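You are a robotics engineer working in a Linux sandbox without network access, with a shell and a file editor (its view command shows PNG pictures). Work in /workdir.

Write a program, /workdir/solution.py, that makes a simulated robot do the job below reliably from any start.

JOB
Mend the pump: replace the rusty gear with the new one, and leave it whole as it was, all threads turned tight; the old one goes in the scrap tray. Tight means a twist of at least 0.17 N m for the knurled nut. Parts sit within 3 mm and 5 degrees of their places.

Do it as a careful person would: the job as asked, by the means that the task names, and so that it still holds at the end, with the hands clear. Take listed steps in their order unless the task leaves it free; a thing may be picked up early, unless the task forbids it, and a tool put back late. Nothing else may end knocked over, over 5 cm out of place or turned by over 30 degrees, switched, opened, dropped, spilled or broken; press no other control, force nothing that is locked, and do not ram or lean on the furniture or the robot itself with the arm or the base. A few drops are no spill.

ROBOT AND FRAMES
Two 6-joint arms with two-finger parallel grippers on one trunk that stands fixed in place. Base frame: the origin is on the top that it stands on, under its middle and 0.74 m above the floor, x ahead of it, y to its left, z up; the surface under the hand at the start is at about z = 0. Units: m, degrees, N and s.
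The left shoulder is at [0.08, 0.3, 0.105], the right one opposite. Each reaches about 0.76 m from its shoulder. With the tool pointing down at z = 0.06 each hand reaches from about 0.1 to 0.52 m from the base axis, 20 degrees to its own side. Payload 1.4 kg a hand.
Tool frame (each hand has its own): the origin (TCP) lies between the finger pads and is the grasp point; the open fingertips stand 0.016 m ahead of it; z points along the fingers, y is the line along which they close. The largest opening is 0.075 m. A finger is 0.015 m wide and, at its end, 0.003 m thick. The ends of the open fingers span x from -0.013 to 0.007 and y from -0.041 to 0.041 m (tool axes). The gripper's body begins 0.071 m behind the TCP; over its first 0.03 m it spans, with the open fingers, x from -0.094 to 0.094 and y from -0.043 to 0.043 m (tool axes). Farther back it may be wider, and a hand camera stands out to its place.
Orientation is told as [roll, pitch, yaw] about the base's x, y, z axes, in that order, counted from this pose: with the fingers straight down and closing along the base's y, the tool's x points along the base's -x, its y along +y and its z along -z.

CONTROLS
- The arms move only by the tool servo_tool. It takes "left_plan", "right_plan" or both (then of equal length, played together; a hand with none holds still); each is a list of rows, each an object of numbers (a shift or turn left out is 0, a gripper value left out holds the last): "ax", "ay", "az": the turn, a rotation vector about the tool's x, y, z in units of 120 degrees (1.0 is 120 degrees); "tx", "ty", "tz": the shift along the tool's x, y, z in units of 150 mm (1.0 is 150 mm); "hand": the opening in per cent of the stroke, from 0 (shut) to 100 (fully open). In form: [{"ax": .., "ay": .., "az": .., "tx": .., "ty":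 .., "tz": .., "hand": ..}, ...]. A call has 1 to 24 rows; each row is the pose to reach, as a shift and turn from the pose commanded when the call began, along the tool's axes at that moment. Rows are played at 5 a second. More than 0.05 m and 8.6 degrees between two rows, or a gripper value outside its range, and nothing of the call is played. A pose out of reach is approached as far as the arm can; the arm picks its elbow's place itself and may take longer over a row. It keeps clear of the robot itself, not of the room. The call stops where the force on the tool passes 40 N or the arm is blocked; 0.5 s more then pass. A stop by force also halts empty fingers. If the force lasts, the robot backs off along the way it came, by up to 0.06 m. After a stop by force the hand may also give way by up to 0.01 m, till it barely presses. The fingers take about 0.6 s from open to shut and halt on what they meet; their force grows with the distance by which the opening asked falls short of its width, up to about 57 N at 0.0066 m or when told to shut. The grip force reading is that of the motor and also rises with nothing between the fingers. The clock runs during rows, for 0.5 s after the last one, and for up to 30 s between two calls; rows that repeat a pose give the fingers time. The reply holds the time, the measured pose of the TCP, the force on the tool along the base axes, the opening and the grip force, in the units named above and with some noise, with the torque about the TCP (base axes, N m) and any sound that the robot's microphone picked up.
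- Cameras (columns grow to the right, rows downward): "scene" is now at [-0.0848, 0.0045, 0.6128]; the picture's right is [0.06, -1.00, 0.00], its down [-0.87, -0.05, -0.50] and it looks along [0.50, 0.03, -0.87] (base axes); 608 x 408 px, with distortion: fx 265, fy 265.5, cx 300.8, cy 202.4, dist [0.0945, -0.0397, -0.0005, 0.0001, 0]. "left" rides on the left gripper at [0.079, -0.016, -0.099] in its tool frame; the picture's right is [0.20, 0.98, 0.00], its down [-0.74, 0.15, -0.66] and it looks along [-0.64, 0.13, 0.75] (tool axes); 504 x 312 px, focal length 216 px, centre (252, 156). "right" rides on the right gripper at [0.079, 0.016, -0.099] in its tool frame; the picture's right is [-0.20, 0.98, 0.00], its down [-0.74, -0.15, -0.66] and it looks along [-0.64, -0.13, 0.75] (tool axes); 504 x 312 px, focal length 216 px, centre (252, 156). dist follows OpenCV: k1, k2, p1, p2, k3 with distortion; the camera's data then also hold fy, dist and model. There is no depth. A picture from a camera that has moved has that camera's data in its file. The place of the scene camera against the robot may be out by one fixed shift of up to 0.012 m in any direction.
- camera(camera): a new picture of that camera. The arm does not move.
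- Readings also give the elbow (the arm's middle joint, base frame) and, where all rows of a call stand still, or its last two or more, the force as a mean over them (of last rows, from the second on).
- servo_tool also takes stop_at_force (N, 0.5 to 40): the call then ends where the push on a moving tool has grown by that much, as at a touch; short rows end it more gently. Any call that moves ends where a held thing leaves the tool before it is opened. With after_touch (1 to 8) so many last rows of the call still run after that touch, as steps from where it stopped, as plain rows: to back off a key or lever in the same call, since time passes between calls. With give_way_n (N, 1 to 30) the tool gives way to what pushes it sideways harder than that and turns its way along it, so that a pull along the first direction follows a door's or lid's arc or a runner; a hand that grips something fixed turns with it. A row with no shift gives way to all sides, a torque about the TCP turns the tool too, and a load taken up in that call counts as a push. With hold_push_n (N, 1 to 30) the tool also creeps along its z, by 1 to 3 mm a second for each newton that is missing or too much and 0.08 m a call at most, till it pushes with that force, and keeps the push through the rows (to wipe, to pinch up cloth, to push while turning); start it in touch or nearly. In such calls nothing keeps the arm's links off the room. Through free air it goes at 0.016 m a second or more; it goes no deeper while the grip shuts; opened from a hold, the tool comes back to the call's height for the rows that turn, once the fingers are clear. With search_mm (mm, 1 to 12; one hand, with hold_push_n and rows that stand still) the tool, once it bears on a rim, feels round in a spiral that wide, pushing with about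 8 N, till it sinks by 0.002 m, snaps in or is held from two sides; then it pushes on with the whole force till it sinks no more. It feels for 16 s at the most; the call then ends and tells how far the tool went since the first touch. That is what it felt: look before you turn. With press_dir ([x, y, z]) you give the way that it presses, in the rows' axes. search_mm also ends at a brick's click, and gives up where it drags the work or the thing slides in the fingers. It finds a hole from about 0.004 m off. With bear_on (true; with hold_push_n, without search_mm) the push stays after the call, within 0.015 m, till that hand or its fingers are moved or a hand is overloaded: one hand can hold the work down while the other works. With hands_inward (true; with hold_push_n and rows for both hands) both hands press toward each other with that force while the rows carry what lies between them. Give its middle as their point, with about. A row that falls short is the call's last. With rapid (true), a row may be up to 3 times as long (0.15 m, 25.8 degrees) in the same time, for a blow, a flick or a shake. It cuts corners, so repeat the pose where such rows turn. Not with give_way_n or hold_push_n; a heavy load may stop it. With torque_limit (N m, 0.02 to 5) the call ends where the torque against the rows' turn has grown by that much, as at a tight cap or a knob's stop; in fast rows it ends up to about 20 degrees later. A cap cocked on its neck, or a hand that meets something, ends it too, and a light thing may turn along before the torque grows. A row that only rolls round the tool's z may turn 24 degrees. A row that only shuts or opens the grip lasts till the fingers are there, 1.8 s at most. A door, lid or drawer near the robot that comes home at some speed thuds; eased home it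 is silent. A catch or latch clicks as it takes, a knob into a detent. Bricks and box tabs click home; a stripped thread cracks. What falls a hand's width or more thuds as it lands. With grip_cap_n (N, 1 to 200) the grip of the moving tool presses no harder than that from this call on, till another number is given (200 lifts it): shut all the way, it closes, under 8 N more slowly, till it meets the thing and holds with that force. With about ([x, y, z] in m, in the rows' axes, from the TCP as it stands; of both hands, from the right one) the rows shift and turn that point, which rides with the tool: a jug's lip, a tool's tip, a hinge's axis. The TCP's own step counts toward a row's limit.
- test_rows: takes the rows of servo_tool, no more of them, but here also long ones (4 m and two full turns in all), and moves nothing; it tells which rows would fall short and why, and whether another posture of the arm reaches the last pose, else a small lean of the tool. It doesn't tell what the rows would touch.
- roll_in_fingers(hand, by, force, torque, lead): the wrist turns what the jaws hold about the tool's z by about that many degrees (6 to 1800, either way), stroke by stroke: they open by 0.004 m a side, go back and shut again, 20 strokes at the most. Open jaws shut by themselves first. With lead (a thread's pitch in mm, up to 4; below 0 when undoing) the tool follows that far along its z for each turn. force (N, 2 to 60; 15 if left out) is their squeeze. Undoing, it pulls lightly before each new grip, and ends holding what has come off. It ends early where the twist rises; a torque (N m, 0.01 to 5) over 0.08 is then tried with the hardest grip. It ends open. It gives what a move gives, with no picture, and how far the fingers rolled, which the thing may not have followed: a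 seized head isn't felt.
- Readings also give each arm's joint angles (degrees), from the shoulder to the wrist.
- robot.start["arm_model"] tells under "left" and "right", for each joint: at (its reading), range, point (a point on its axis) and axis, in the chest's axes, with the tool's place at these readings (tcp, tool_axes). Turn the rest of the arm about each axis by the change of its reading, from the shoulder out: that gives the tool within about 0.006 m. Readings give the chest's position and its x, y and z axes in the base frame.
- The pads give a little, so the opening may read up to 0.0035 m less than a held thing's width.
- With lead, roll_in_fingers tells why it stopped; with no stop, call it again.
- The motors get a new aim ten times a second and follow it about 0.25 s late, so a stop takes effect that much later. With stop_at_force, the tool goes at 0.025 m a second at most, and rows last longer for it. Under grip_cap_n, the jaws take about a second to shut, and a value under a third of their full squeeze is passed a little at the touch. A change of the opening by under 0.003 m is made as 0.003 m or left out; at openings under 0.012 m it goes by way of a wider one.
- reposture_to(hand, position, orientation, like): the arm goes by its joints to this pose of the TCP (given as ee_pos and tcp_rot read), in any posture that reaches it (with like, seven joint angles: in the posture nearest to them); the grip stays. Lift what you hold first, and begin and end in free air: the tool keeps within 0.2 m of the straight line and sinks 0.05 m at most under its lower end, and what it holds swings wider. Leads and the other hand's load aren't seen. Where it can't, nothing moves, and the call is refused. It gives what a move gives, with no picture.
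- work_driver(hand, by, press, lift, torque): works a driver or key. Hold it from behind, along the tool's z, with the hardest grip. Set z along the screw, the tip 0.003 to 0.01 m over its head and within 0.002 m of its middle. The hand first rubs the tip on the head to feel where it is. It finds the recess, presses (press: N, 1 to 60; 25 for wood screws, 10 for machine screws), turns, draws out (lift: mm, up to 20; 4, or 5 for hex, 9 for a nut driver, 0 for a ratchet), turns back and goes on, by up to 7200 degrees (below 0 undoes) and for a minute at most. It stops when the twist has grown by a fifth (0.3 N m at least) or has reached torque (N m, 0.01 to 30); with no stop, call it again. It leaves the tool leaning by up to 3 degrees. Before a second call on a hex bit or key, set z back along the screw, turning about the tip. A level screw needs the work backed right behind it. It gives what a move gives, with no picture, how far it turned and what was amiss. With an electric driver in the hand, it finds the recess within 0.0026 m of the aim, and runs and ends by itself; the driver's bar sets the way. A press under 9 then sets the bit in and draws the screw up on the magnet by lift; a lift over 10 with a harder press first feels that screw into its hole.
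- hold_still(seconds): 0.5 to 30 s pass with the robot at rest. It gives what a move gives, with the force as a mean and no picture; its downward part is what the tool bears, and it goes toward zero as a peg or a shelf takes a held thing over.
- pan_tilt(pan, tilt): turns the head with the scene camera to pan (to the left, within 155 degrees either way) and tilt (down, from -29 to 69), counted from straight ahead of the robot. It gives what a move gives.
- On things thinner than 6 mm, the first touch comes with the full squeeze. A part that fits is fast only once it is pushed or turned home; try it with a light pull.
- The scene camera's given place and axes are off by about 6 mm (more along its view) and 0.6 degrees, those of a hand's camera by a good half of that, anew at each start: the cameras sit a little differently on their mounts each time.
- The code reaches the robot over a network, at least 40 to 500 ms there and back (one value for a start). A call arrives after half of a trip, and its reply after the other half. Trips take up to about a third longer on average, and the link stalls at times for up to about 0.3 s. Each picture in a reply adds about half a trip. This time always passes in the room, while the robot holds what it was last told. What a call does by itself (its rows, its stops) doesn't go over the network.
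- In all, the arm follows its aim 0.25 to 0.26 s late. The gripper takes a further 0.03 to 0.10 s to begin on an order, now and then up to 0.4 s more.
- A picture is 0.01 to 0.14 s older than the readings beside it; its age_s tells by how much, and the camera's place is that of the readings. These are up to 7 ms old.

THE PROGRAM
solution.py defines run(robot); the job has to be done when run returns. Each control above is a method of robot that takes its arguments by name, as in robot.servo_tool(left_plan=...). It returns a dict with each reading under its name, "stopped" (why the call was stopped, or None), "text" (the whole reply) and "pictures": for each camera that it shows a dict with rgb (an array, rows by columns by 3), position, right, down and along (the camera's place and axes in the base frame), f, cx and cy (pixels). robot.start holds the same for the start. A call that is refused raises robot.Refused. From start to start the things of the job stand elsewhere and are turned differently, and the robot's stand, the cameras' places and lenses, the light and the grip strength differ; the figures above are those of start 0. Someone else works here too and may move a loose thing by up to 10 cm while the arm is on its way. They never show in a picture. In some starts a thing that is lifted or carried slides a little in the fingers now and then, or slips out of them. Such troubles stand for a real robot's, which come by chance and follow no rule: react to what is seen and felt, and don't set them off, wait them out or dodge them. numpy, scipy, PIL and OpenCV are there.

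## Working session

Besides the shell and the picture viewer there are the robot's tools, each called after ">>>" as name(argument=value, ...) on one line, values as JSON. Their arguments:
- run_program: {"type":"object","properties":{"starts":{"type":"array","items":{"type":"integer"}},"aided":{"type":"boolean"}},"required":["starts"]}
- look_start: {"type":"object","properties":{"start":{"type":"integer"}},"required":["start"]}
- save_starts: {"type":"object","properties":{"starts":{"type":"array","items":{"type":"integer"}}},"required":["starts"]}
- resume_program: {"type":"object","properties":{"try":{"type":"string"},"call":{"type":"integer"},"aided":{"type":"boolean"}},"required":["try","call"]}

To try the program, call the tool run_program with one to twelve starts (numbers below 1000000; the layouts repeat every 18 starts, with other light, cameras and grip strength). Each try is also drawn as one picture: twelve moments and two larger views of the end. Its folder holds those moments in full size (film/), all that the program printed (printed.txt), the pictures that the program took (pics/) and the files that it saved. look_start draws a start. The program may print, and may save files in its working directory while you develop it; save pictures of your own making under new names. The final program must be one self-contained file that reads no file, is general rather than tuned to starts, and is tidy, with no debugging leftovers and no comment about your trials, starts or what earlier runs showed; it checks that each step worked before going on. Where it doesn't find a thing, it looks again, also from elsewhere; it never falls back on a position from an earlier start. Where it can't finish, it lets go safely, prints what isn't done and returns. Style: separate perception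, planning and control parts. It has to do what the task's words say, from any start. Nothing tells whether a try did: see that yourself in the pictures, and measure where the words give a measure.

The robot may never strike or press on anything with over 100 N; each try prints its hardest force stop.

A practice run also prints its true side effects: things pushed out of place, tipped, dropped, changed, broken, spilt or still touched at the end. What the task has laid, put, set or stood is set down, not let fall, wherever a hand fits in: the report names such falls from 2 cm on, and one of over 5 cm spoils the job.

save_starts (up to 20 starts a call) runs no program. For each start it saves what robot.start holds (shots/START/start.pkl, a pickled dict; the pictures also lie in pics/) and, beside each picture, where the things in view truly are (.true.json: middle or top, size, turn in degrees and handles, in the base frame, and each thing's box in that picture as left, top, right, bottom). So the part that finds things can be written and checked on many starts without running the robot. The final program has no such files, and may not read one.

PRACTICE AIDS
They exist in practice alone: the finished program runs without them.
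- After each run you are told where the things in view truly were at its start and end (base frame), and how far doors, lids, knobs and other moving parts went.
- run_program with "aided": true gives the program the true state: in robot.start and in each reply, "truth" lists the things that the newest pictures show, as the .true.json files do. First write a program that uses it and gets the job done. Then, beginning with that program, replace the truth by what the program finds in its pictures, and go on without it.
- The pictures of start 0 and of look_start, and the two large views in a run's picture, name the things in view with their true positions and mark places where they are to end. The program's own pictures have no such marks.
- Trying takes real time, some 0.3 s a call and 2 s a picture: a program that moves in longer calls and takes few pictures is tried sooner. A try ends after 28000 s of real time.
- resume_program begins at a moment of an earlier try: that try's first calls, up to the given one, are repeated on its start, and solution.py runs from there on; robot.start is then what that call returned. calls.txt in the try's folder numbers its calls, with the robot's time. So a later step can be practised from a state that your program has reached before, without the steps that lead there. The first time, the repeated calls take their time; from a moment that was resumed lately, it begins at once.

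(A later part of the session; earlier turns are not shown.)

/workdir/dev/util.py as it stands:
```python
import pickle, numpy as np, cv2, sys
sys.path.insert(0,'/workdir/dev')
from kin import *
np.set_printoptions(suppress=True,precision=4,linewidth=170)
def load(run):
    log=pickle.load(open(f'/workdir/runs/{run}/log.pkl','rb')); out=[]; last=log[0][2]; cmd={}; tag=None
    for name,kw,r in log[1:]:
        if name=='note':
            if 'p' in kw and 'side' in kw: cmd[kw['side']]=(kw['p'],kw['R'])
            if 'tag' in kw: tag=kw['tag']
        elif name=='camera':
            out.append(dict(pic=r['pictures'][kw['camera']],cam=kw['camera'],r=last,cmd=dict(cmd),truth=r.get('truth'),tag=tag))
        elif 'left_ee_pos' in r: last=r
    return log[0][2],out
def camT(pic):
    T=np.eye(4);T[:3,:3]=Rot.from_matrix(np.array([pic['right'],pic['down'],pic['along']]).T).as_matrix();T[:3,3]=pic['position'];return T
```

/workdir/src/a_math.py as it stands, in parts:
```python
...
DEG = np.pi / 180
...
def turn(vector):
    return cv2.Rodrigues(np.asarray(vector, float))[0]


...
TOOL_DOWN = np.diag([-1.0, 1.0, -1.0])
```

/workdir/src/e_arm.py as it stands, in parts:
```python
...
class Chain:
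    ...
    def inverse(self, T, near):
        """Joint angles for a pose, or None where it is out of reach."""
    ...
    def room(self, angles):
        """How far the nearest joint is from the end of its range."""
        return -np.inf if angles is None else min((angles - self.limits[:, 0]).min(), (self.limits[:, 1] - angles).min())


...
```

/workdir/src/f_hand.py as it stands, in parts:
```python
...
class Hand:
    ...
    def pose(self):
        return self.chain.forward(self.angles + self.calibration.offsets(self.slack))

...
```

```bash
cd /workdir
cat > /tmp/r.py <<'E'
exec(open('/workdir/dev/vis.py').read())
st=pickle.load(open('/workdir/shots/2/start.pkl','rb')); C=Chain(st,'left'); R=Chain(st,'right')
def down(p,yaw): return pose(p,turn([0,0,yaw])@TOOL_DOWN)
def zmax(C,x,y,yaw):
    best=0; q=C.zero.copy(); q[0]=-np.arctan2(y-C.foot[1],x-C.foot[0]); q[5]=yaw*DEG+q[0]
    for z in np.arange(.02,.2,.002):
        a=C.inverse(down((x,y,z),yaw*DEG),q)
        if C.room(a)>1*DEG: best=z; q=a
    return int(round(best*1000))
yaws=range(-150,91,20); print(' '*22,list(yaws))
for px,py in ((.34,.15),(.29,.15),(.34,.10),(.34,.05)):
    for nm,dy in (('nutA',.05),('shaft',.015),('idler',-.015),('nutB',-.05)):
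        print(px,py,nm.ljust(10),[zmax(C,px,py+dy,y) for y in yaws])
for p in ((.33,.385),(.41,.385),(.427,.154),(.414,.114),(.38,.1),(.362,.007),(.308,-.04),(.226,-.095),(.286,-.159),(.36,-.16),(.376,-.121),(.244,-.094),(.2,0),(.279,.276),(.2,.3)):
    print(p,'L',[zmax(C,*p,y) for y in yaws])
yaws=range(-90,151,20); print(' '*22,list(yaws))
for p in ((.362,.007),(.308,-.04),(.226,-.095),(.286,-.159),(.36,-.16),(.376,-.121),(.2,0),(.2,.05)):
    print(p,'R',[zmax(R,*p,y) for y in yaws])
E
python3 /tmp/r.py
```

```text
                       [-150, -130, -110, -90, -70, -50, -30, -10, 10, 30, 50, 70, 90]
0.34 0.15 nutA       [0, 174, 172, 170, 168, 166, 164, 164, 166, 168, 170, 172, 174]
0.34 0.15 shaft      [0, 172, 170, 166, 164, 162, 160, 160, 162, 166, 168, 172, 174]
0.34 0.15 idler      [172, 170, 166, 162, 158, 156, 154, 156, 158, 162, 166, 170, 172]
0.34 0.15 nutB       [168, 164, 158, 154, 150, 146, 146, 148, 152, 156, 162, 166, 0]
0.29 0.15 nutA       [0, 174, 174, 174, 174, 174, 174, 174, 174, 174, 174, 174, 172]
0.29 0.15 shaft      [174, 174, 174, 174, 172, 172, 172, 172, 172, 174, 174, 174, 174]
0.29 0.15 idler      [174, 174, 174, 172, 170, 168, 168, 168, 170, 172, 174, 174, 0]
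0.29 0.15 nutB       [174, 172, 168, 166, 164, 162, 162, 164, 166, 170, 172, 174, 0]
0.34 0.1 nutA       [174, 172, 168, 164, 162, 158, 158, 158, 160, 164, 168, 170, 172]
0.34 0.1 shaft      [170, 166, 162, 158, 154, 150, 150, 152, 154, 160, 164, 168, 170]
0.34 0.1 idler      [166, 160, 154, 150, 144, 142, 142, 144, 148, 154, 160, 164, 0]
0.34 0.1 nutB       [156, 150, 142, 136, 130, 128, 128, 130, 136, 144, 152, 158, 0]
0.34 0.05 nutA       [168, 164, 158, 154, 150, 146, 146, 148, 152, 156, 162, 166, 0]
0.34 0.05 shaft      [160, 154, 148, 142, 136, 134, 134, 136, 142, 148, 154, 160, 0]
0.34 0.05 idler      [152, 144, 136, 128, 122, 120, 120, 124, 132, 140, 148, 154, 0]
0.34 0.05 nutB       [138, 128, 118, 108, 100, 98, 100, 106, 114, 124, 134, 144, 0]
(0.33, 0.385) L [0, 0, 0, 174, 174, 172, 170, 170, 168, 168, 170, 172, 172]
(0.41, 0.385) L [0, 0, 0, 160, 156, 148, 144, 138, 136, 138, 142, 146, 152]
(0.427, 0.154) L [0, 148, 140, 132, 122, 116, 112, 112, 116, 124, 132, 142, 150]
(0.414, 0.114) L [150, 144, 134, 124, 116, 110, 108, 110, 114, 122, 132, 142, 150]
(0.38, 0.1) L [158, 152, 146, 138, 132, 126, 126, 128, 132, 140, 146, 154, 160]
(0.362, 0.007) L [132, 122, 110, 100, 90, 86, 88, 94, 104, 116, 126, 136, 0]
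(0.308, -0.04) L [128, 116, 104, 94, 88, 86, 90, 98, 110, 120, 132, 0, 0]
(0.226, -0.095) L [114, 102, 90, 82, 78, 80, 88, 98, 110, 122, 134, 0, 0]
(0.286, -0.159) L [0, 0, 0, 0, 0, 0, 0, 0, 0, 0, 44, 0, 0]
(0.36, -0.16) L [0, 0, 0, 0, 0, 0, 0, 0, 0, 0, 0, 0, 0]
(0.376, -0.121) L [0, 0, 0, 0, 0, 0, 0, 0, 0, 0, 0, 0, 0]
(0.244, -0.094) L [110, 96, 84, 74, 70, 72, 78, 90, 104, 116, 128, 0, 0]
(0.2, 0) L [166, 162, 156, 154, 152, 152, 156, 158, 164, 168, 170, 0, 0]
(0.279, 0.276) L [0, 166, 170, 172, 174, 174, 174, 174, 174, 174, 174, 172, 170]
(0.2, 0.3) L [0, 128, 138, 146, 152, 156, 160, 162, 162, 160, 156, 152, 146]
                       [-90, -70, -50, -30, -10, 10, 30, 50, 70, 90, 110, 130, 150]
(0.362, 0.007) R [0, 130, 120, 108, 94, 84, 76, 76, 80, 0, 0, 0, 0]
(0.308, -0.04) R [0, 164, 160, 154, 148, 142, 138, 138, 140, 0, 0, 0, 0]
(0.226, -0.095) R [0, 174, 174, 174, 174, 174, 172, 172, 172, 0, 0, 0, 0]
(0.286, -0.159) R [174, 174, 174, 174, 172, 172, 172, 172, 172, 0, 0, 0, 0]
(0.36, -0.16) R [170, 168, 164, 158, 156, 152, 152, 154, 156, 0, 0, 0, 0]
(0.376, -0.121) R [164, 158, 152, 146, 140, 136, 134, 136, 140, 0, 0, 0, 0]
(0.2, 0) R [0, 0, 170, 168, 164, 158, 156, 152, 152, 0, 0, 0, 0]
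(0.2, 0.05) R [0, 0, 158, 152, 146, 138, 132, 128, 126, 0, 0, 0, 0]
```

```bash
cd /workdir && ls && ls src dev runs && wc -l src/*.py dev/*.py
```

```text
dev
pics
runs
shots
solution.py
src
start0
dev:
arm0.py
ba.py
base.py
build.sh
exp1.py
exp2.py
exp3.py
exp4.py
exp5.py
exp6.py
exp7.py
exp8.py
fing.py
job0.py
kin.py
mont.py
partsba.py
pumpba.py
rec.py
show.py
stiff.py
util.py
vis.py

runs:
002_start2
003_start2
003_start6
004_start2
005_start2
006_start2
007_start2
008_start2
009_start2
010_start2
011_start2
012_start2
013_start2

src:
a_math.py
b_shapes.py
c_models.py
d_view.py
e_arm.py
f_hand.py
   77 src/a_math.py
  125 src/b_shapes.py
  105 src/c_models.py
  191 src/d_view.py
   92 src/e_arm.py
  156 src/f_hand.py
   41 dev/arm0.py
   42 dev/ba.py
   36 dev/base.py
   65 dev/exp1.py
   32 dev/exp2.py
   33 dev/exp3.py
   16 dev/exp4.py
   20 dev/exp5.py
   21 dev/exp6.py
   18 dev/exp7.py
   31 dev/exp8.py
   35 dev/fing.py
   97 dev/job0.py
   36 dev/kin.py
   18 dev/mont.py
   66 dev/partsba.py
   55 dev/pumpba.py
   48 dev/rec.py
   15 dev/show.py
   29 dev/stiff.py
   16 dev/util.py
   25 dev/vis.py
 1541 total
```

```bash
cd /workdir && cat src/a_math.py src/b_shapes.py src/c_models.py
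```

```text
import numpy as np
import cv2
from scipy.spatial.transform import Rotation

MM = 0.001
DEG = np.pi / 180
UP = np.array([0.0, 0.0, 1.0])


# ======================================================================================
# Poses (4 x 4 matrices)
# ======================================================================================

def pose(position=(0, 0, 0), rotation=None):
    T = np.eye(4)
    T[:3, 3] = position
    if rotation is not None:
        T[:3, :3] = rotation
    return T


def turn(vector):
    return cv2.Rodrigues(np.asarray(vector, float))[0]


def turn_vector(rotation):
    return Rotation.from_matrix(rotation).as_rotvec()


def spin(angle):
    """Pose that only turns about z."""
    return pose(rotation=turn([0, 0, angle]))


def inv(T):
    return pose(-T[:3, :3].T @ T[:3, 3], T[:3, :3].T)


def apply(T, points):
    return np.asarray(points, float) @ T[:3, :3].T + T[:3, 3]


def twist_pose(twist):
    return pose(twist[:3], turn(twist[3:]))


def gap(A, B):
    """Shift and turn (in the common frame's axes) that lead from pose A to pose B."""
    return np.r_[B[:3, 3] - A[:3, 3], turn_vector(B[:3, :3] @ A[:3, :3].T)]


def moved(T, shift=(0, 0, 0), by=(0, 0, 0)):
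    """The pose shifted, and turned about its own origin, in the common frame's axes."""
    return pose(T[:3, 3] + shift, turn(by) @ T[:3, :3])


def yaw_of(T):
    return np.arctan2(T[1, 0] - T[0, 1], T[0, 0] + T[1, 1])


def tilt_of(T):
    return np.arccos(np.clip(T[2, 2], -1, 1))


def wrap(angle, period=2 * np.pi):
    return (angle + period / 2) % period - period / 2


def norm(vector):
    return float(np.linalg.norm(vector))


def unit(vectors):
    return vectors / np.maximum(np.linalg.norm(vectors, axis=-1, keepdims=True), 1e-12)


TOOL_DOWN = np.diag([-1.0, 1.0, -1.0])


# ======================================================================================
# Perception: shapes made of lofts, whose edges can be looked for in a picture
# ======================================================================================

def circle(radius, sides=24, centre=(0, 0), phase=0.0):
    angle = phase + np.arange(sides) * 2 * np.pi / sides
    return np.c_[np.cos(angle), np.sin(angle)] * radius + centre


def rounded(discs, steps=4):
    """Convex outline drawn round discs (x, y, radius) that are listed anticlockwise."""
    discs = np.array(discs, float)
    step = np.roll(discs, -1, 0) - discs
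    leave = np.arctan2(step[:, 1], step[:, 0]) - np.arccos(-step[:, 2] / np.hypot(step[:, 0], step[:, 1]))
    points = []
    for (x, y, radius), first, last in zip(discs, np.roll(leave, 1), leave):
        angle = first + np.linspace(0, (last - first) % (2 * np.pi), steps + 1)
        points.append(np.c_[x + radius * np.cos(angle), y + radius * np.sin(angle)])
    return np.vstack(points)


def box(half_x, half_y, centre=(0, 0)):
    return np.array([(half_x, -half_y), (half_x, half_y), (-half_x, half_y), (-half_x, -half_y)]) + centre


def toothed(teeth, flank):
    """Outline of a wheel with a tooth on +x; flank lists (radius, half width) from root to tip."""
    flank = np.array(flank, float)
    half = np.arcsin(flank[:, 1] / flank[:, 0])
    angle = (np.arange(teeth)[:, None] * 2 * np.pi / teeth + np.r_[-half, half[::-1]]).ravel()
    radius = np.tile(np.r_[flank[:, 0], flank[::-1, 0]], teeth)
    return np.c_[np.cos(angle), np.sin(angle)] * radius[:, None]


class Loft:
    """A solid between rings of corners (in mm). `show` names the edges worth looking for:
    t(op), b(ottom), s(ides). A hole only has the rim of its top; `hides` solids block the view."""

    def __init__(self, rings, show='tbs', hides=True, hole=False, weight=1.0):
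        self.rings = np.array(rings, float) * MM
        self.show, self.hides, self.hole, self.weight = show, hides and not hole, hole, weight

    def at(self, T):
        return Loft(apply(T, self.rings) / MM, self.show, self.hides, self.hole, self.weight)

    def faces(self):
        low, high = self.rings[:-1], self.rings[1:]
        sides = unit(np.cross(np.roll(high, -1, 1) - low, high - np.roll(low, -1, 1)))
        caps = [unit(np.cross(ring, np.roll(ring, -1, 0)).sum(0)) for ring in self.rings[[0, -1]]]
        return sides, -caps[0], caps[1]

    def planes(self):
        sides, bottom, top = self.faces()
        normals = np.vstack([sides.reshape(-1, 3), bottom, top])
        return np.c_[normals, -(self.rings.reshape(-1, 3) @ normals.T).max(0)]

    def edges(self):
        """Rows of: both ends, and the normals of the two faces that meet there."""
        sides, bottom, top = self.faces()
        rings, count, rows = self.rings, self.rings.shape[1], []
        for letter, ring, side, cap in (('b', rings[0], sides[0], bottom), ('t', rings[-1], sides[-1], top)):
            if letter in self.show:
                rows.append(np.c_[ring, np.roll(ring, -1, 0), -side if self.hole else side, np.tile(cap, (count, 1))])
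        if 's' in self.show:
            rows += [np.c_[rings[k], rings[k + 1], sides[k], np.roll(sides[k], 1, 0)] for k in range(len(sides))]
        return np.vstack(rows) if rows else np.zeros((0, 12))


def prism(outline, bottom, top, **options):
    return Loft([np.c_[outline, np.full(len(outline), z)] for z in (bottom, top)], **options)


def hole(outline, top, **options):
    return prism(outline, top - 1, top, show='t', hole=True, **options)


def pipe(outline, first_x, last_x, **options):
    """A prism along x with an outline in (y, z)."""
    return Loft([np.c_[np.full(len(outline), x), outline] for x in (first_x, last_x)], **options)


class Shape:
    """A rigid body: points along its edges, and the convex solids that hide what is behind them."""
    SPACING = 1.5 * MM

    def __init__(self, lofts, counts=None):
        self.lofts = lofts
        edges = [loft.edges() for loft in lofts]
        weight = np.concatenate([np.full(len(rows), loft.weight) for rows, loft in zip(edges, lofts)])
        edges = np.vstack(edges)
        run = edges[:, 3:6] - edges[:, :3]
        length = np.linalg.norm(run, axis=1)
        self.counts = np.ceil(length / self.SPACING).astype(int) if counts is None else counts
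        owner = np.repeat(np.arange(len(edges)), self.counts)
        share = np.concatenate([(np.arange(n) + 0.5) / max(n, 1) for n in self.counts])
        self.points = edges[owner, :3] + run[owner] * share[:, None]
        self.steps = run[owner] / self.counts[owner, None]
        self.faces = edges[owner, 6:].reshape(-1, 2, 3)
        self.crease = np.einsum('ij,ij->i', self.faces[:, 0], self.faces[:, 1]) < 0.7
        self.weights = weight[owner]
        self.solids = []
        for loft in lofts:
            if loft.hides:
                corners = loft.rings.reshape(-1, 3)
                middle = (corners.min(0) + corners.max(0)) / 2
                self.solids.append((loft.planes(), middle, np.linalg.norm(corners - middle, axis=1).max()))

    def hides(self, eye, points, grow):
        """Which points (in the shape's frame) can't be seen from the eye, the solids grown by so much."""
        hidden = np.zeros(len(points), bool)
        rays = points - eye
        ways = unit(rays)
        for planes, middle, radius in self.solids:
            along = ways @ (middle - eye)
            near = np.flatnonzero(~hidden & (norm(middle - eye) ** 2 - along ** 2 < (radius + abs(grow)) ** 2))
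            if len(near):
                slope = rays[near] @ planes[:, :3].T
                slope[np.abs(slope) < 1e-12] = 1e-12
                crossing = (grow - planes[:, 3] - planes[:, :3] @ eye) / slope
                enter = np.where(slope < 0, crossing, 0).max(1)
                leave = np.where(slope > 0, crossing, 1).min(1)
                hidden[near] = (enter < np.minimum(leave, 1))
        return hidden


# ======================================================================================
# Perception: the things of the job (mm). A part's frame is at the middle of its underside;
# the pump's frame is on the bench under its middle, y toward the drive shaft.
# ======================================================================================

def lozenge(half_width, shoulder, shoulder_radius, end, end_radius):
    x = half_width - shoulder_radius
    return rounded([(x, -shoulder, shoulder_radius), (x, shoulder, shoulder_radius), (0, end, end_radius),
                    (-x, shoulder, shoulder_radius), (-x, -shoulder, shoulder_radius), (0, -end, end_radius)], 5)


QUADRANTS = ((1, -1), (1, 1), (-1, 1), (-1, -1))
STUD_Y, SHAFT_Y = 50.0, 15.0
BODY_OUTLINE = lozenge(25.1, 22.6, 19, 50.4, 13)
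GEAR_OUTLINE = toothed(10, [(11.3, 2.4), (15, 2.25), (17.8, 0.85)])


def cavity_outline(radius):
    angle = np.linspace(-1, 1, 25)[:-1] * (np.pi - np.arccos(SHAFT_Y / radius))
    half = np.c_[-radius * np.sin(angle), SHAFT_Y + radius * np.cos(angle)]
    return np.vstack([half, -half])


def housing_lofts():
    return [
        prism(rounded([(57 * a, 87.2 * b, 8) for a, b in QUADRANTS]), 0, 6.8),
        *[prism(circle(5.9, 6, (52.3 * a, 82.5 * b), np.pi / 2), 6.8, 10.5, show='t') for a, b in QUADRANTS],
        prism(box(39.9, 33.8), 6.8, 14),
        *[prism(circle(3.9, 6, (33.2 * a, 26.2 * b), np.pi / 2), 14, 16.8, show='t') for a, b in QUADRANTS],
        prism(BODY_OUTLINE, 6.8, 45.7),
        hole(cavity_outline(18.2), 45.7),
        *[prism(circle(3.5, 16, (0, y)), 45.7, 73.2) for y in (STUD_Y, -STUD_Y)],
        prism(circle(5.9, 20, (0, SHAFT_Y)), 45.7, 75.5),
        prism(circle(4.7, 20, (0, SHAFT_Y)), 75.5, 84.3, show='ts'),
        pipe(circle(9, 16, (0, 26.2)), -40.2, 38.2, show='s'),
        pipe(circle(9.05, 6, (0, 26.2)), -48, -40.2),
        pipe(circle(9.7, 6, (0, 26.2)), 38.2, 44.7),
        pipe(circle(5, 12, (0, 26.2)), 44.7, 59.7)]


def teeth_lofts():
    return [prism(GEAR_OUTLINE, 0, 19.9, show='t', hides=False),
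            prism(circle(11.3, 10, phase=np.pi / 10), 0, 19.9, show=''),
            *[prism(GEAR_OUTLINE[6 * k:6 * k + 6], 0, 19.9, show='bs', weight=0.5) for k in range(10)]]


def gear_lofts():
    return [*teeth_lofts(), prism(circle(5.9), 19.9, 33.2)]


def plate_lofts():
    return [prism(lozenge(28.2, 24.8, 7.7, 50.2, 13.3), 0, 4.6),
            *[hole(circle(radius, 20, (0, sign * y)), 4.6)
              for radius, y in ((4.5, STUD_Y), (6.2, SHAFT_Y)) for sign in (1, -1)]]


def cover_lofts():
    return [prism(BODY_OUTLINE, 0, 9.6),
            prism(circle(11.9, 24, (0, SHAFT_Y)), 9.6, 21.5),
            prism(circle(9, 24, (0, -SHAFT_Y)), 9.6, 15.5),
            hole(circle(6, 20, (0, SHAFT_Y)), 21.5),
            *[hole(circle(4.3, 20, (0, y)), 9.6) for y in (STUD_Y, -STUD_Y)]]


def nut_lofts():
    return [prism(circle(8.7), 0, 12.4, show='bs'), prism(circle(12.95, 32), 12.4, 23.9), hole(circle(4.1, 16), 23.9)]


def sprocket_lofts():
    return [prism(circle(10.65), 0, 10.2),
            hole(circle(5, 20), 10.2),
            prism(toothed(12, [(13.9, 2.6), (17.75, 0.9)]), 3, 6.9, show='t', hides=False),
            prism(circle(14.5, 12), 3, 6.6, show='')]


def rest_lofts():
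    return [prism(box(80.2, 55.2), 0, 6.7), *[prism(box(76, 3.8, (0, y)), 6.7, 17) for y in (32.3, -32.3)]]


def tray_lofts():
    walls = [box(75, 1.5, (0, 58.5 * sign)) for sign in (1, -1)] + [box(1.5, 60, (73.5 * sign, 0)) for sign in (1, -1)]
    return [prism(box(75, 60), 0, 30, hides=False), hole(box(72, 57), 30), *[prism(wall, 0, 30, show='') for wall in walls]]


def finger_lofts(sign):
    """A finger whose pad is at y = 0 of the tool frame; sections are (z, back x, front x, inner y, outer y)."""
    sections = [(16, -3.6, 6.3, 0.1, 2.8), (8.65, -10, 6.7, -0.1, 3.9), (-11.15, -27.4, 7.1, 0.7, 7.1),
                (-49.3, -59.6, 8.4, 2.6, 21.7), (-65, -55, 8, 4, 25)]
    rings = []
    for z, back, front, inner, outer in sections:
        low, high = sorted((sign * inner, sign * outer))
        rings.append([(front, low, z), (front, high, z), (back, high, z), (back, low, z)])
    return [Loft([rings[k + 1], rings[k]], show=show) for k, show in enumerate(('ts', 's', 's', ''))]


def placed(lofts, T):
    return [loft.at(T) for loft in lofts]


def gripper_shape(opening):
    return Shape([*placed(finger_lofts(-1), pose([0, -opening / 2, 0])),
                  *placed(finger_lofts(1), pose([0, opening / 2, 0])),
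                  prism(box(52, 68, (-41, 0)), -110, -63, show='')])
```

```bash
cd /workdir && cat src/d_view.py src/e_arm.py
```

```text
# ======================================================================================
# Perception: fitting shapes to a picture
# ======================================================================================

class View:
    """One picture. All poses here are in the camera's frame (x right, y down, z ahead)."""

    def __init__(self, picture):
        self.rgb = np.asarray(picture['rgb'])[..., :3].astype(np.float32)
        self.height, self.width = self.rgb.shape[:2]
        self.focal = np.array([picture['f'], picture.get('fy', picture['f'])])
        self.centre = np.array([picture['cx'], picture['cy']]) - 0.5
        self.dist = np.array(picture['dist'], float) if picture.get('dist') is not None else None
        axes = np.array([picture['right'], picture['down'], picture['along']], float).T
        self.told = pose(picture['position'], Rotation.from_matrix(axes).as_matrix())
        self.blockers = []
        self.maps = {}
        soft = np.log(cv2.GaussianBlur(self.rgb, (0, 0), 0.7) + 14)
        light = soft.mean(2)
        tint = cv2.GaussianBlur(np.dstack([soft[..., 0] - soft[..., 2], soft[..., 1] - light]), (0, 0), 0.5)
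        self.tones = np.dstack([light, 1.3 * tint])

    def project(self, points):
        flat = points[..., :2] / np.maximum(points[..., 2:], 1e-3)
        if self.dist is not None:
            r2 = np.minimum((flat ** 2).sum(-1, keepdims=True), 2.5)
            flat = flat * (1 + r2 * (self.dist[0] + r2 * (self.dist[1] + r2 * self.dist[4])))
        return flat * self.focal + self.centre

    def rays(self, pixels):
        wanted = (np.asarray(pixels, float) - self.centre) / self.focal
        flat = wanted
        for _ in range(0 if self.dist is None else 8):
            r2 = np.minimum((flat ** 2).sum(-1, keepdims=True), 2.5)
            flat = wanted / (1 + r2 * (self.dist[0] + r2 * (self.dist[1] + r2 * self.dist[4])))
        return np.concatenate([flat, np.ones_like(flat[..., :1])], -1)

    def inside(self, pixels, border=3):
        return ((pixels >= border) & (pixels <= np.array([self.width, self.height]) - 1 - border)).all(-1)

    def sample(self, image, pixels):
        pixels = np.asarray(pixels, np.float32)
        grid = pixels.reshape(len(pixels), -1, 2)
        values = cv2.remap(image, grid, None, cv2.INTER_LINEAR, borderMode=cv2.BORDER_REPLICATE)
        return values.reshape(pixels.shape[:-1] + image.shape[2:])

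    def hidden(self, points, bodies, grow):
        result = np.zeros(len(points), bool)
        for shape, T in bodies:
            back = inv(T)
            result |= shape.hides(back[:3, 3], apply(back, points), grow)
        return result

    def visible(self, shape, T, others=(), blockers=True):
        """Indices of the shape's edge points that show in the picture."""
        eye = inv(T)[:3, 3]
        front = np.einsum('ikj,ij->ik', shape.faces, eye - shape.points) > 0
        index = np.flatnonzero((front[:, 0] != front[:, 1]) | (shape.crease & front[:, 0]))
        points = apply(T, shape.points[index])
        keep = (points[:, 2] > 0.02) & self.inside(self.project(points))
        index, points = index[keep], points[keep]
        hidden = self.hidden(points, [(shape, T), *others], -0.25 * MM)
        if blockers:
            hidden |= self.hidden(points, self.blockers, 1.0 * MM)
        return index[~hidden]

    def outline(self, shape, T, index):
        """Points, pixels, edge normals in the picture and weights (edge length in pixels)."""
        points = apply(T, shape.points[index])
        pixels = self.project(points)
        run = self.project(points + shape.steps[index] @ T[:3, :3].T) - pixels
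        length = np.maximum(np.hypot(*run.T), 1e-6)
        normals = np.c_[run[:, 1], -run[:, 0]] / length[:, None]
        return points, pixels, normals, np.minimum(length, 3) * shape.weights[index]

    def edge_peaks(self, pixels, normals, reach):
        """Along each normal: offsets (px) and strengths (0 to 1) of the changes of tone."""
        offsets = np.arange(-reach - 2, reach + 3, dtype=float)
        line = pixels[:, None] + offsets[None, :, None] * normals[:, None]
        along = np.c_[-normals[:, 1], normals[:, 0]][:, None] * 0.8
        before, after = self.sample(self.tones, line - along), self.sample(self.tones, line + along)
        tones = (before + after) / 2
        across = np.linalg.norm(tones[:, 2:] - tones[:, :-2], axis=2) / 2
        lengthwise = np.linalg.norm(after - before, axis=2)[:, 2:-2] / 1.6
        low, mid, high = across[:, :-2], across[:, 1:-1], across[:, 2:]
        peak = (mid >= low) & (mid > high)
        shift = np.where(peak, 0.5 * (low - high) / np.minimum(low - 2 * mid + high, -1e-9), 0)
        square = mid ** 2 / (mid ** 2 + lengthwise ** 2 + 1e-9)
        return offsets[2:-2] + shift, peak * mid ** 2 / (mid ** 2 + 0.04 ** 2) * square ** 3

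    def match(self, pixels, normals, spread):
        """The likeliest edge near each point: its offset along the normal, and the trust in it."""
        offsets, strength = self.edge_peaks(pixels, normals, int(np.ceil(2.2 * spread)))
        belief = strength * np.exp(-0.5 * (offsets / spread) ** 2)
        best = belief.argmax(1)
        rows = np.arange(len(best))
        return offsets[rows, best], belief[rows, best]

    def slopes(self, points, pixels, normals, frame):
        """How far each point moves along its normal for a shift and turn of the body in `frame`."""
        flat = points[:, :2] / points[:, 2:]
        scaled = normals * self.focal
        pull = np.c_[scaled, -(scaled * flat).sum(1)] / points[:, 2:]
        return np.c_[pull @ frame[:3, :3], np.cross(points - frame[:3, 3], pull) @ frame[:3, :3]]

    def edge_maps(self, blur):
        """Edge strength for each of eight directions, spread out by so many pixels."""
        if blur not in self.maps:
            dx = cv2.Sobel(self.tones, -1, 1, 0, scale=0.125)
            dy = cv2.Sobel(self.tones, -1, 0, 1, scale=0.125)
            xx, yy, xy = (dx * dx).sum(2), (dy * dy).sum(2), (dx * dy).sum(2)
            energy = xx + yy + 1e-9
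            maps = []
            for angle in np.arange(8) * np.pi / 8:
                c, s = np.cos(angle), np.sin(angle)
                share = (c * c * xx + 2 * c * s * xy + s * s * yy) / energy
                strength = (share ** 6 * energy / (energy + 0.05 ** 2)).astype(np.float32)
                maps.append(cv2.GaussianBlur(strength, (0, 0), blur))
            maps = np.array(maps)
            self.maps[blur] = maps - 0.6 * maps.mean(0)
        return self.maps[blur]

    def sweep(self, shape, T, reach, others=(), blur=1.2, count=3, blockers=True):
        """Slides the shape over the picture by up to `reach` pixels; returns the best (score, pixel shift)."""
        index = self.visible(shape, T, others, blockers)
        if len(index) < 8:
            return []
        _, pixels, normals, weights = self.outline(shape, T, index[::1 + len(index) // 500])
        kind = np.round(np.arctan2(normals[:, 1], normals[:, 0]) / (np.pi / 8)).astype(int) % 8
        maps = np.pad(self.edge_maps(blur), ((0, 0), (reach, reach), (reach, reach)))
        size = 2 * reach + 1
        total = np.zeros((size, size), np.float32)
        for (u, v), k, weight in zip(np.round(pixels).astype(int), kind, weights / weights.sum()):
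            total += weight * maps[k, v:v + size, u:u + size]
        rows, columns = np.nonzero(total >= cv2.dilate(total, np.ones((7, 7), np.uint8)))
        order = np.argsort(-total[rows, columns])[:count]
        return [(float(total[rows[k], columns[k]]), np.array([columns[k], rows[k]]) - reach) for k in order]

    def score(self, shape, T, index):
        """The share of the shape's visible outline that has an edge under it."""
        if len(index) < 8:
            return 0.0
        _, pixels, normals, weights = self.outline(shape, T, index)
        return float(self.match(pixels, normals, 0.8)[1] @ weights / weights.sum())

    def fit(self, shape, expected, frame, doubt, others=(), start=None, spreads=(2.5, 1.5, 1.0, 0.7), blockers=True):
        """Moves the shape onto the picture's edges. `doubt` is how far it may be from `expected`
        (shifts along, and turns about, the axes of `frame`). Returns its pose and score."""
        doubt = np.maximum(doubt, 1e-7)
        T = expected if start is None else start
        change = inv(frame) @ T @ inv(expected) @ frame
        twist = np.r_[change[:3, 3], turn_vector(change[:3, :3])]
        index = []
        for stage, spread in enumerate(spreads):
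            if stage % 2 == 0:
                index = self.visible(shape, T, others, blockers)
            if len(index) < 8:
                return T, 0.0
            for _ in range(3):
                points, pixels, normals, weights = self.outline(shape, T, index)
                offsets, trust = self.match(pixels, normals, spread)
                slopes = self.slopes(points, pixels, normals, pose(apply(frame, twist[:3]), frame[:3, :3]))
                weighted = slopes.T * (trust * weights / (EDGE_PIXELS * spread ** 2))
                twist = twist + np.linalg.solve(weighted @ slopes + np.diag(doubt ** -2.0),
                                                weighted @ offsets - twist / doubt ** 2)
                T = frame @ twist_pose(twist) @ inv(frame) @ expected
        return T, self.score(shape, T, index)

    def search(self, shape, guesses, reach, fitter, others=(), blur=1.5, tries=3, blockers=True):
        """Sweeps each guessed pose over the picture and refines the best hits with fitter(T, pixel shift)."""
        hits = [(score, k, shift) for k, T in enumerate(guesses)
                for score, shift in self.sweep(shape, T, reach, others, blur, 2, blockers)]
        hits.sort(key=lambda hit: -hit[0])
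        fits = [fitter(guesses[k], shift) for _, k, shift in hits[:tries]]
        return max(fits, key=lambda fit: fit[1], default=(guesses[0], 0.0))

    def swung(self, T, shift, anchor=(0, 0, 0)):
        """The pose swung round the camera so that its anchor point moves by `shift` pixels."""
        point = apply(T, anchor)
        return pose(rotation=turn(np.cross(unit(point), unit(self.rays(self.project(point) + shift))))) @ T

    def slid(self, T, shift, normal, anchor=(0, 0, 0)):
        """The pose slid in a plane so that its anchor point moves by `shift` pixels."""
        point = apply(T, anchor)
        ray = self.rays(self.project(point) + shift)
        return moved(T, ray * (point @ normal) / (ray @ normal) - point)


EDGE_PIXELS = 10.0      # so many pixels of an edge count as one independent measurement


# ======================================================================================
# Planning: the arm's kinematics, and how its true pose differs from its readings
# ======================================================================================

JOINTS = [0, 1, 3, 4, 5, 6]


class Chain:
    def __init__(self, start, side):
        model, chest = start['arm_model'][side], np.array(start['chest position'])
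        self.zero = np.array(model['at'])[JOINTS] * DEG
        self.limits = np.array(model['range'])[JOINTS] * DEG
        self.points = np.array(model['point'])[JOINTS] + chest
        self.axes = unit(np.array(model['axis'])[JOINTS])
        self.tool = pose(model['tcp'] + chest, Rotation.from_matrix(np.array(model['tool_axes']).T).as_matrix())
        self.foot = self.points[0, :2]

    def solve(self, angles):
        """The tool's pose and the Jacobian at these joint angles."""
        T, points, axes = np.eye(4), np.empty((6, 3)), np.empty((6, 3))
        for k in range(6):
            points[k], axes[k] = apply(T, self.points[k]), T[:3, :3] @ self.axes[k]
            rotation = turn(self.axes[k] * (angles[k] - self.zero[k]))
            T = T @ pose(self.points[k] - rotation @ self.points[k], rotation)
        T = T @ self.tool
        return T, np.vstack([np.cross(axes, T[:3, 3] - points).T, axes.T])

    def forward(self, angles):
        return self.solve(angles)[0]

    def inverse(self, T, near):
        """Joint angles for a pose, or None where it is out of reach."""
        angles = np.array(near, float)
        for _ in range(30):
            now, jacobian = self.solve(angles)
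            error = gap(now, T)
            if np.abs(error).max() < 2e-6:
                return angles
            step = np.linalg.solve(jacobian.T @ jacobian + 1e-7 * np.eye(6), jacobian.T @ error)
            angles += step * min(1, 0.35 / np.abs(step).max())
        return None

    def room(self, angles):
        """How far the nearest joint is from the end of its range."""
        return -np.inf if angles is None else min((angles - self.limits[:, 0]).min(), (self.limits[:, 1] - angles).min())


class Calibration:
    """Joint offsets, the first joint's backlash and the camera's mount, from sightings of things that stand still."""
    NOISE = np.r_[[0.7 * MM] * 3, [0.2 * DEG] * 3]
    DOUBT = np.r_[[2.2 * DEG] * 6, 0.1 * DEG, [0.25 * MM] * 3, [0.35 * DEG] * 3]
    USUAL = np.r_[np.zeros(6), 0.17 * DEG, np.zeros(6)]

    def __init__(self, chain, mount):
        self.chain, self.rough_mount = chain, mount
        self.values = self.USUAL.copy()
        self.sightings, self.marks = [], {}

    def offsets(self, slack, values=None):
        values = self.values if values is None else values
        return values[:6] + np.r_[slack * values[6], np.zeros(5)]

    def mount(self, values=None):
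        values = self.values if values is None else values
        return twist_pose(values[7:13]) @ self.rough_mount

    def add(self, name, rough, doubt, angles, slack, seen):
        """Takes in that a thing, standing level on the bench near `rough`, was `seen` at this pose in the camera."""
        self.marks.setdefault(name, (rough, np.asarray(doubt)))
        self.sightings.append((name, angles, slack, seen))
        names = list(self.marks)
        doubt = np.concatenate([self.DOUBT] + [self.marks[n][1] for n in names])
        usual = np.r_[self.USUAL, np.zeros(3 * len(names))]

        def place(values, name):
            x, y, yaw = values[13 + 3 * names.index(name):][:3]
            return moved(self.marks[name][0], (x, y, 0), (0, 0, yaw))

        def misfit(values):
            rows = [gap(place(values, n), self.chain.forward(a + self.offsets(s, values)) @ self.mount(values) @ T)
                    / self.NOISE for n, a, s, T in self.sightings]
            return np.concatenate(rows + [(values - usual) / doubt])

        values = np.r_[self.values, np.zeros(3 * len(names))]
        for _ in range(3):
            now = misfit(values)
            slopes = np.array([(misfit(values + step) - now) / 1e-6 for step in np.eye(len(values)) * 1e-6]).T
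            values = values - np.linalg.lstsq(slopes, now, rcond=None)[0]
        self.values = values[:13]
        return place(values, name)
```

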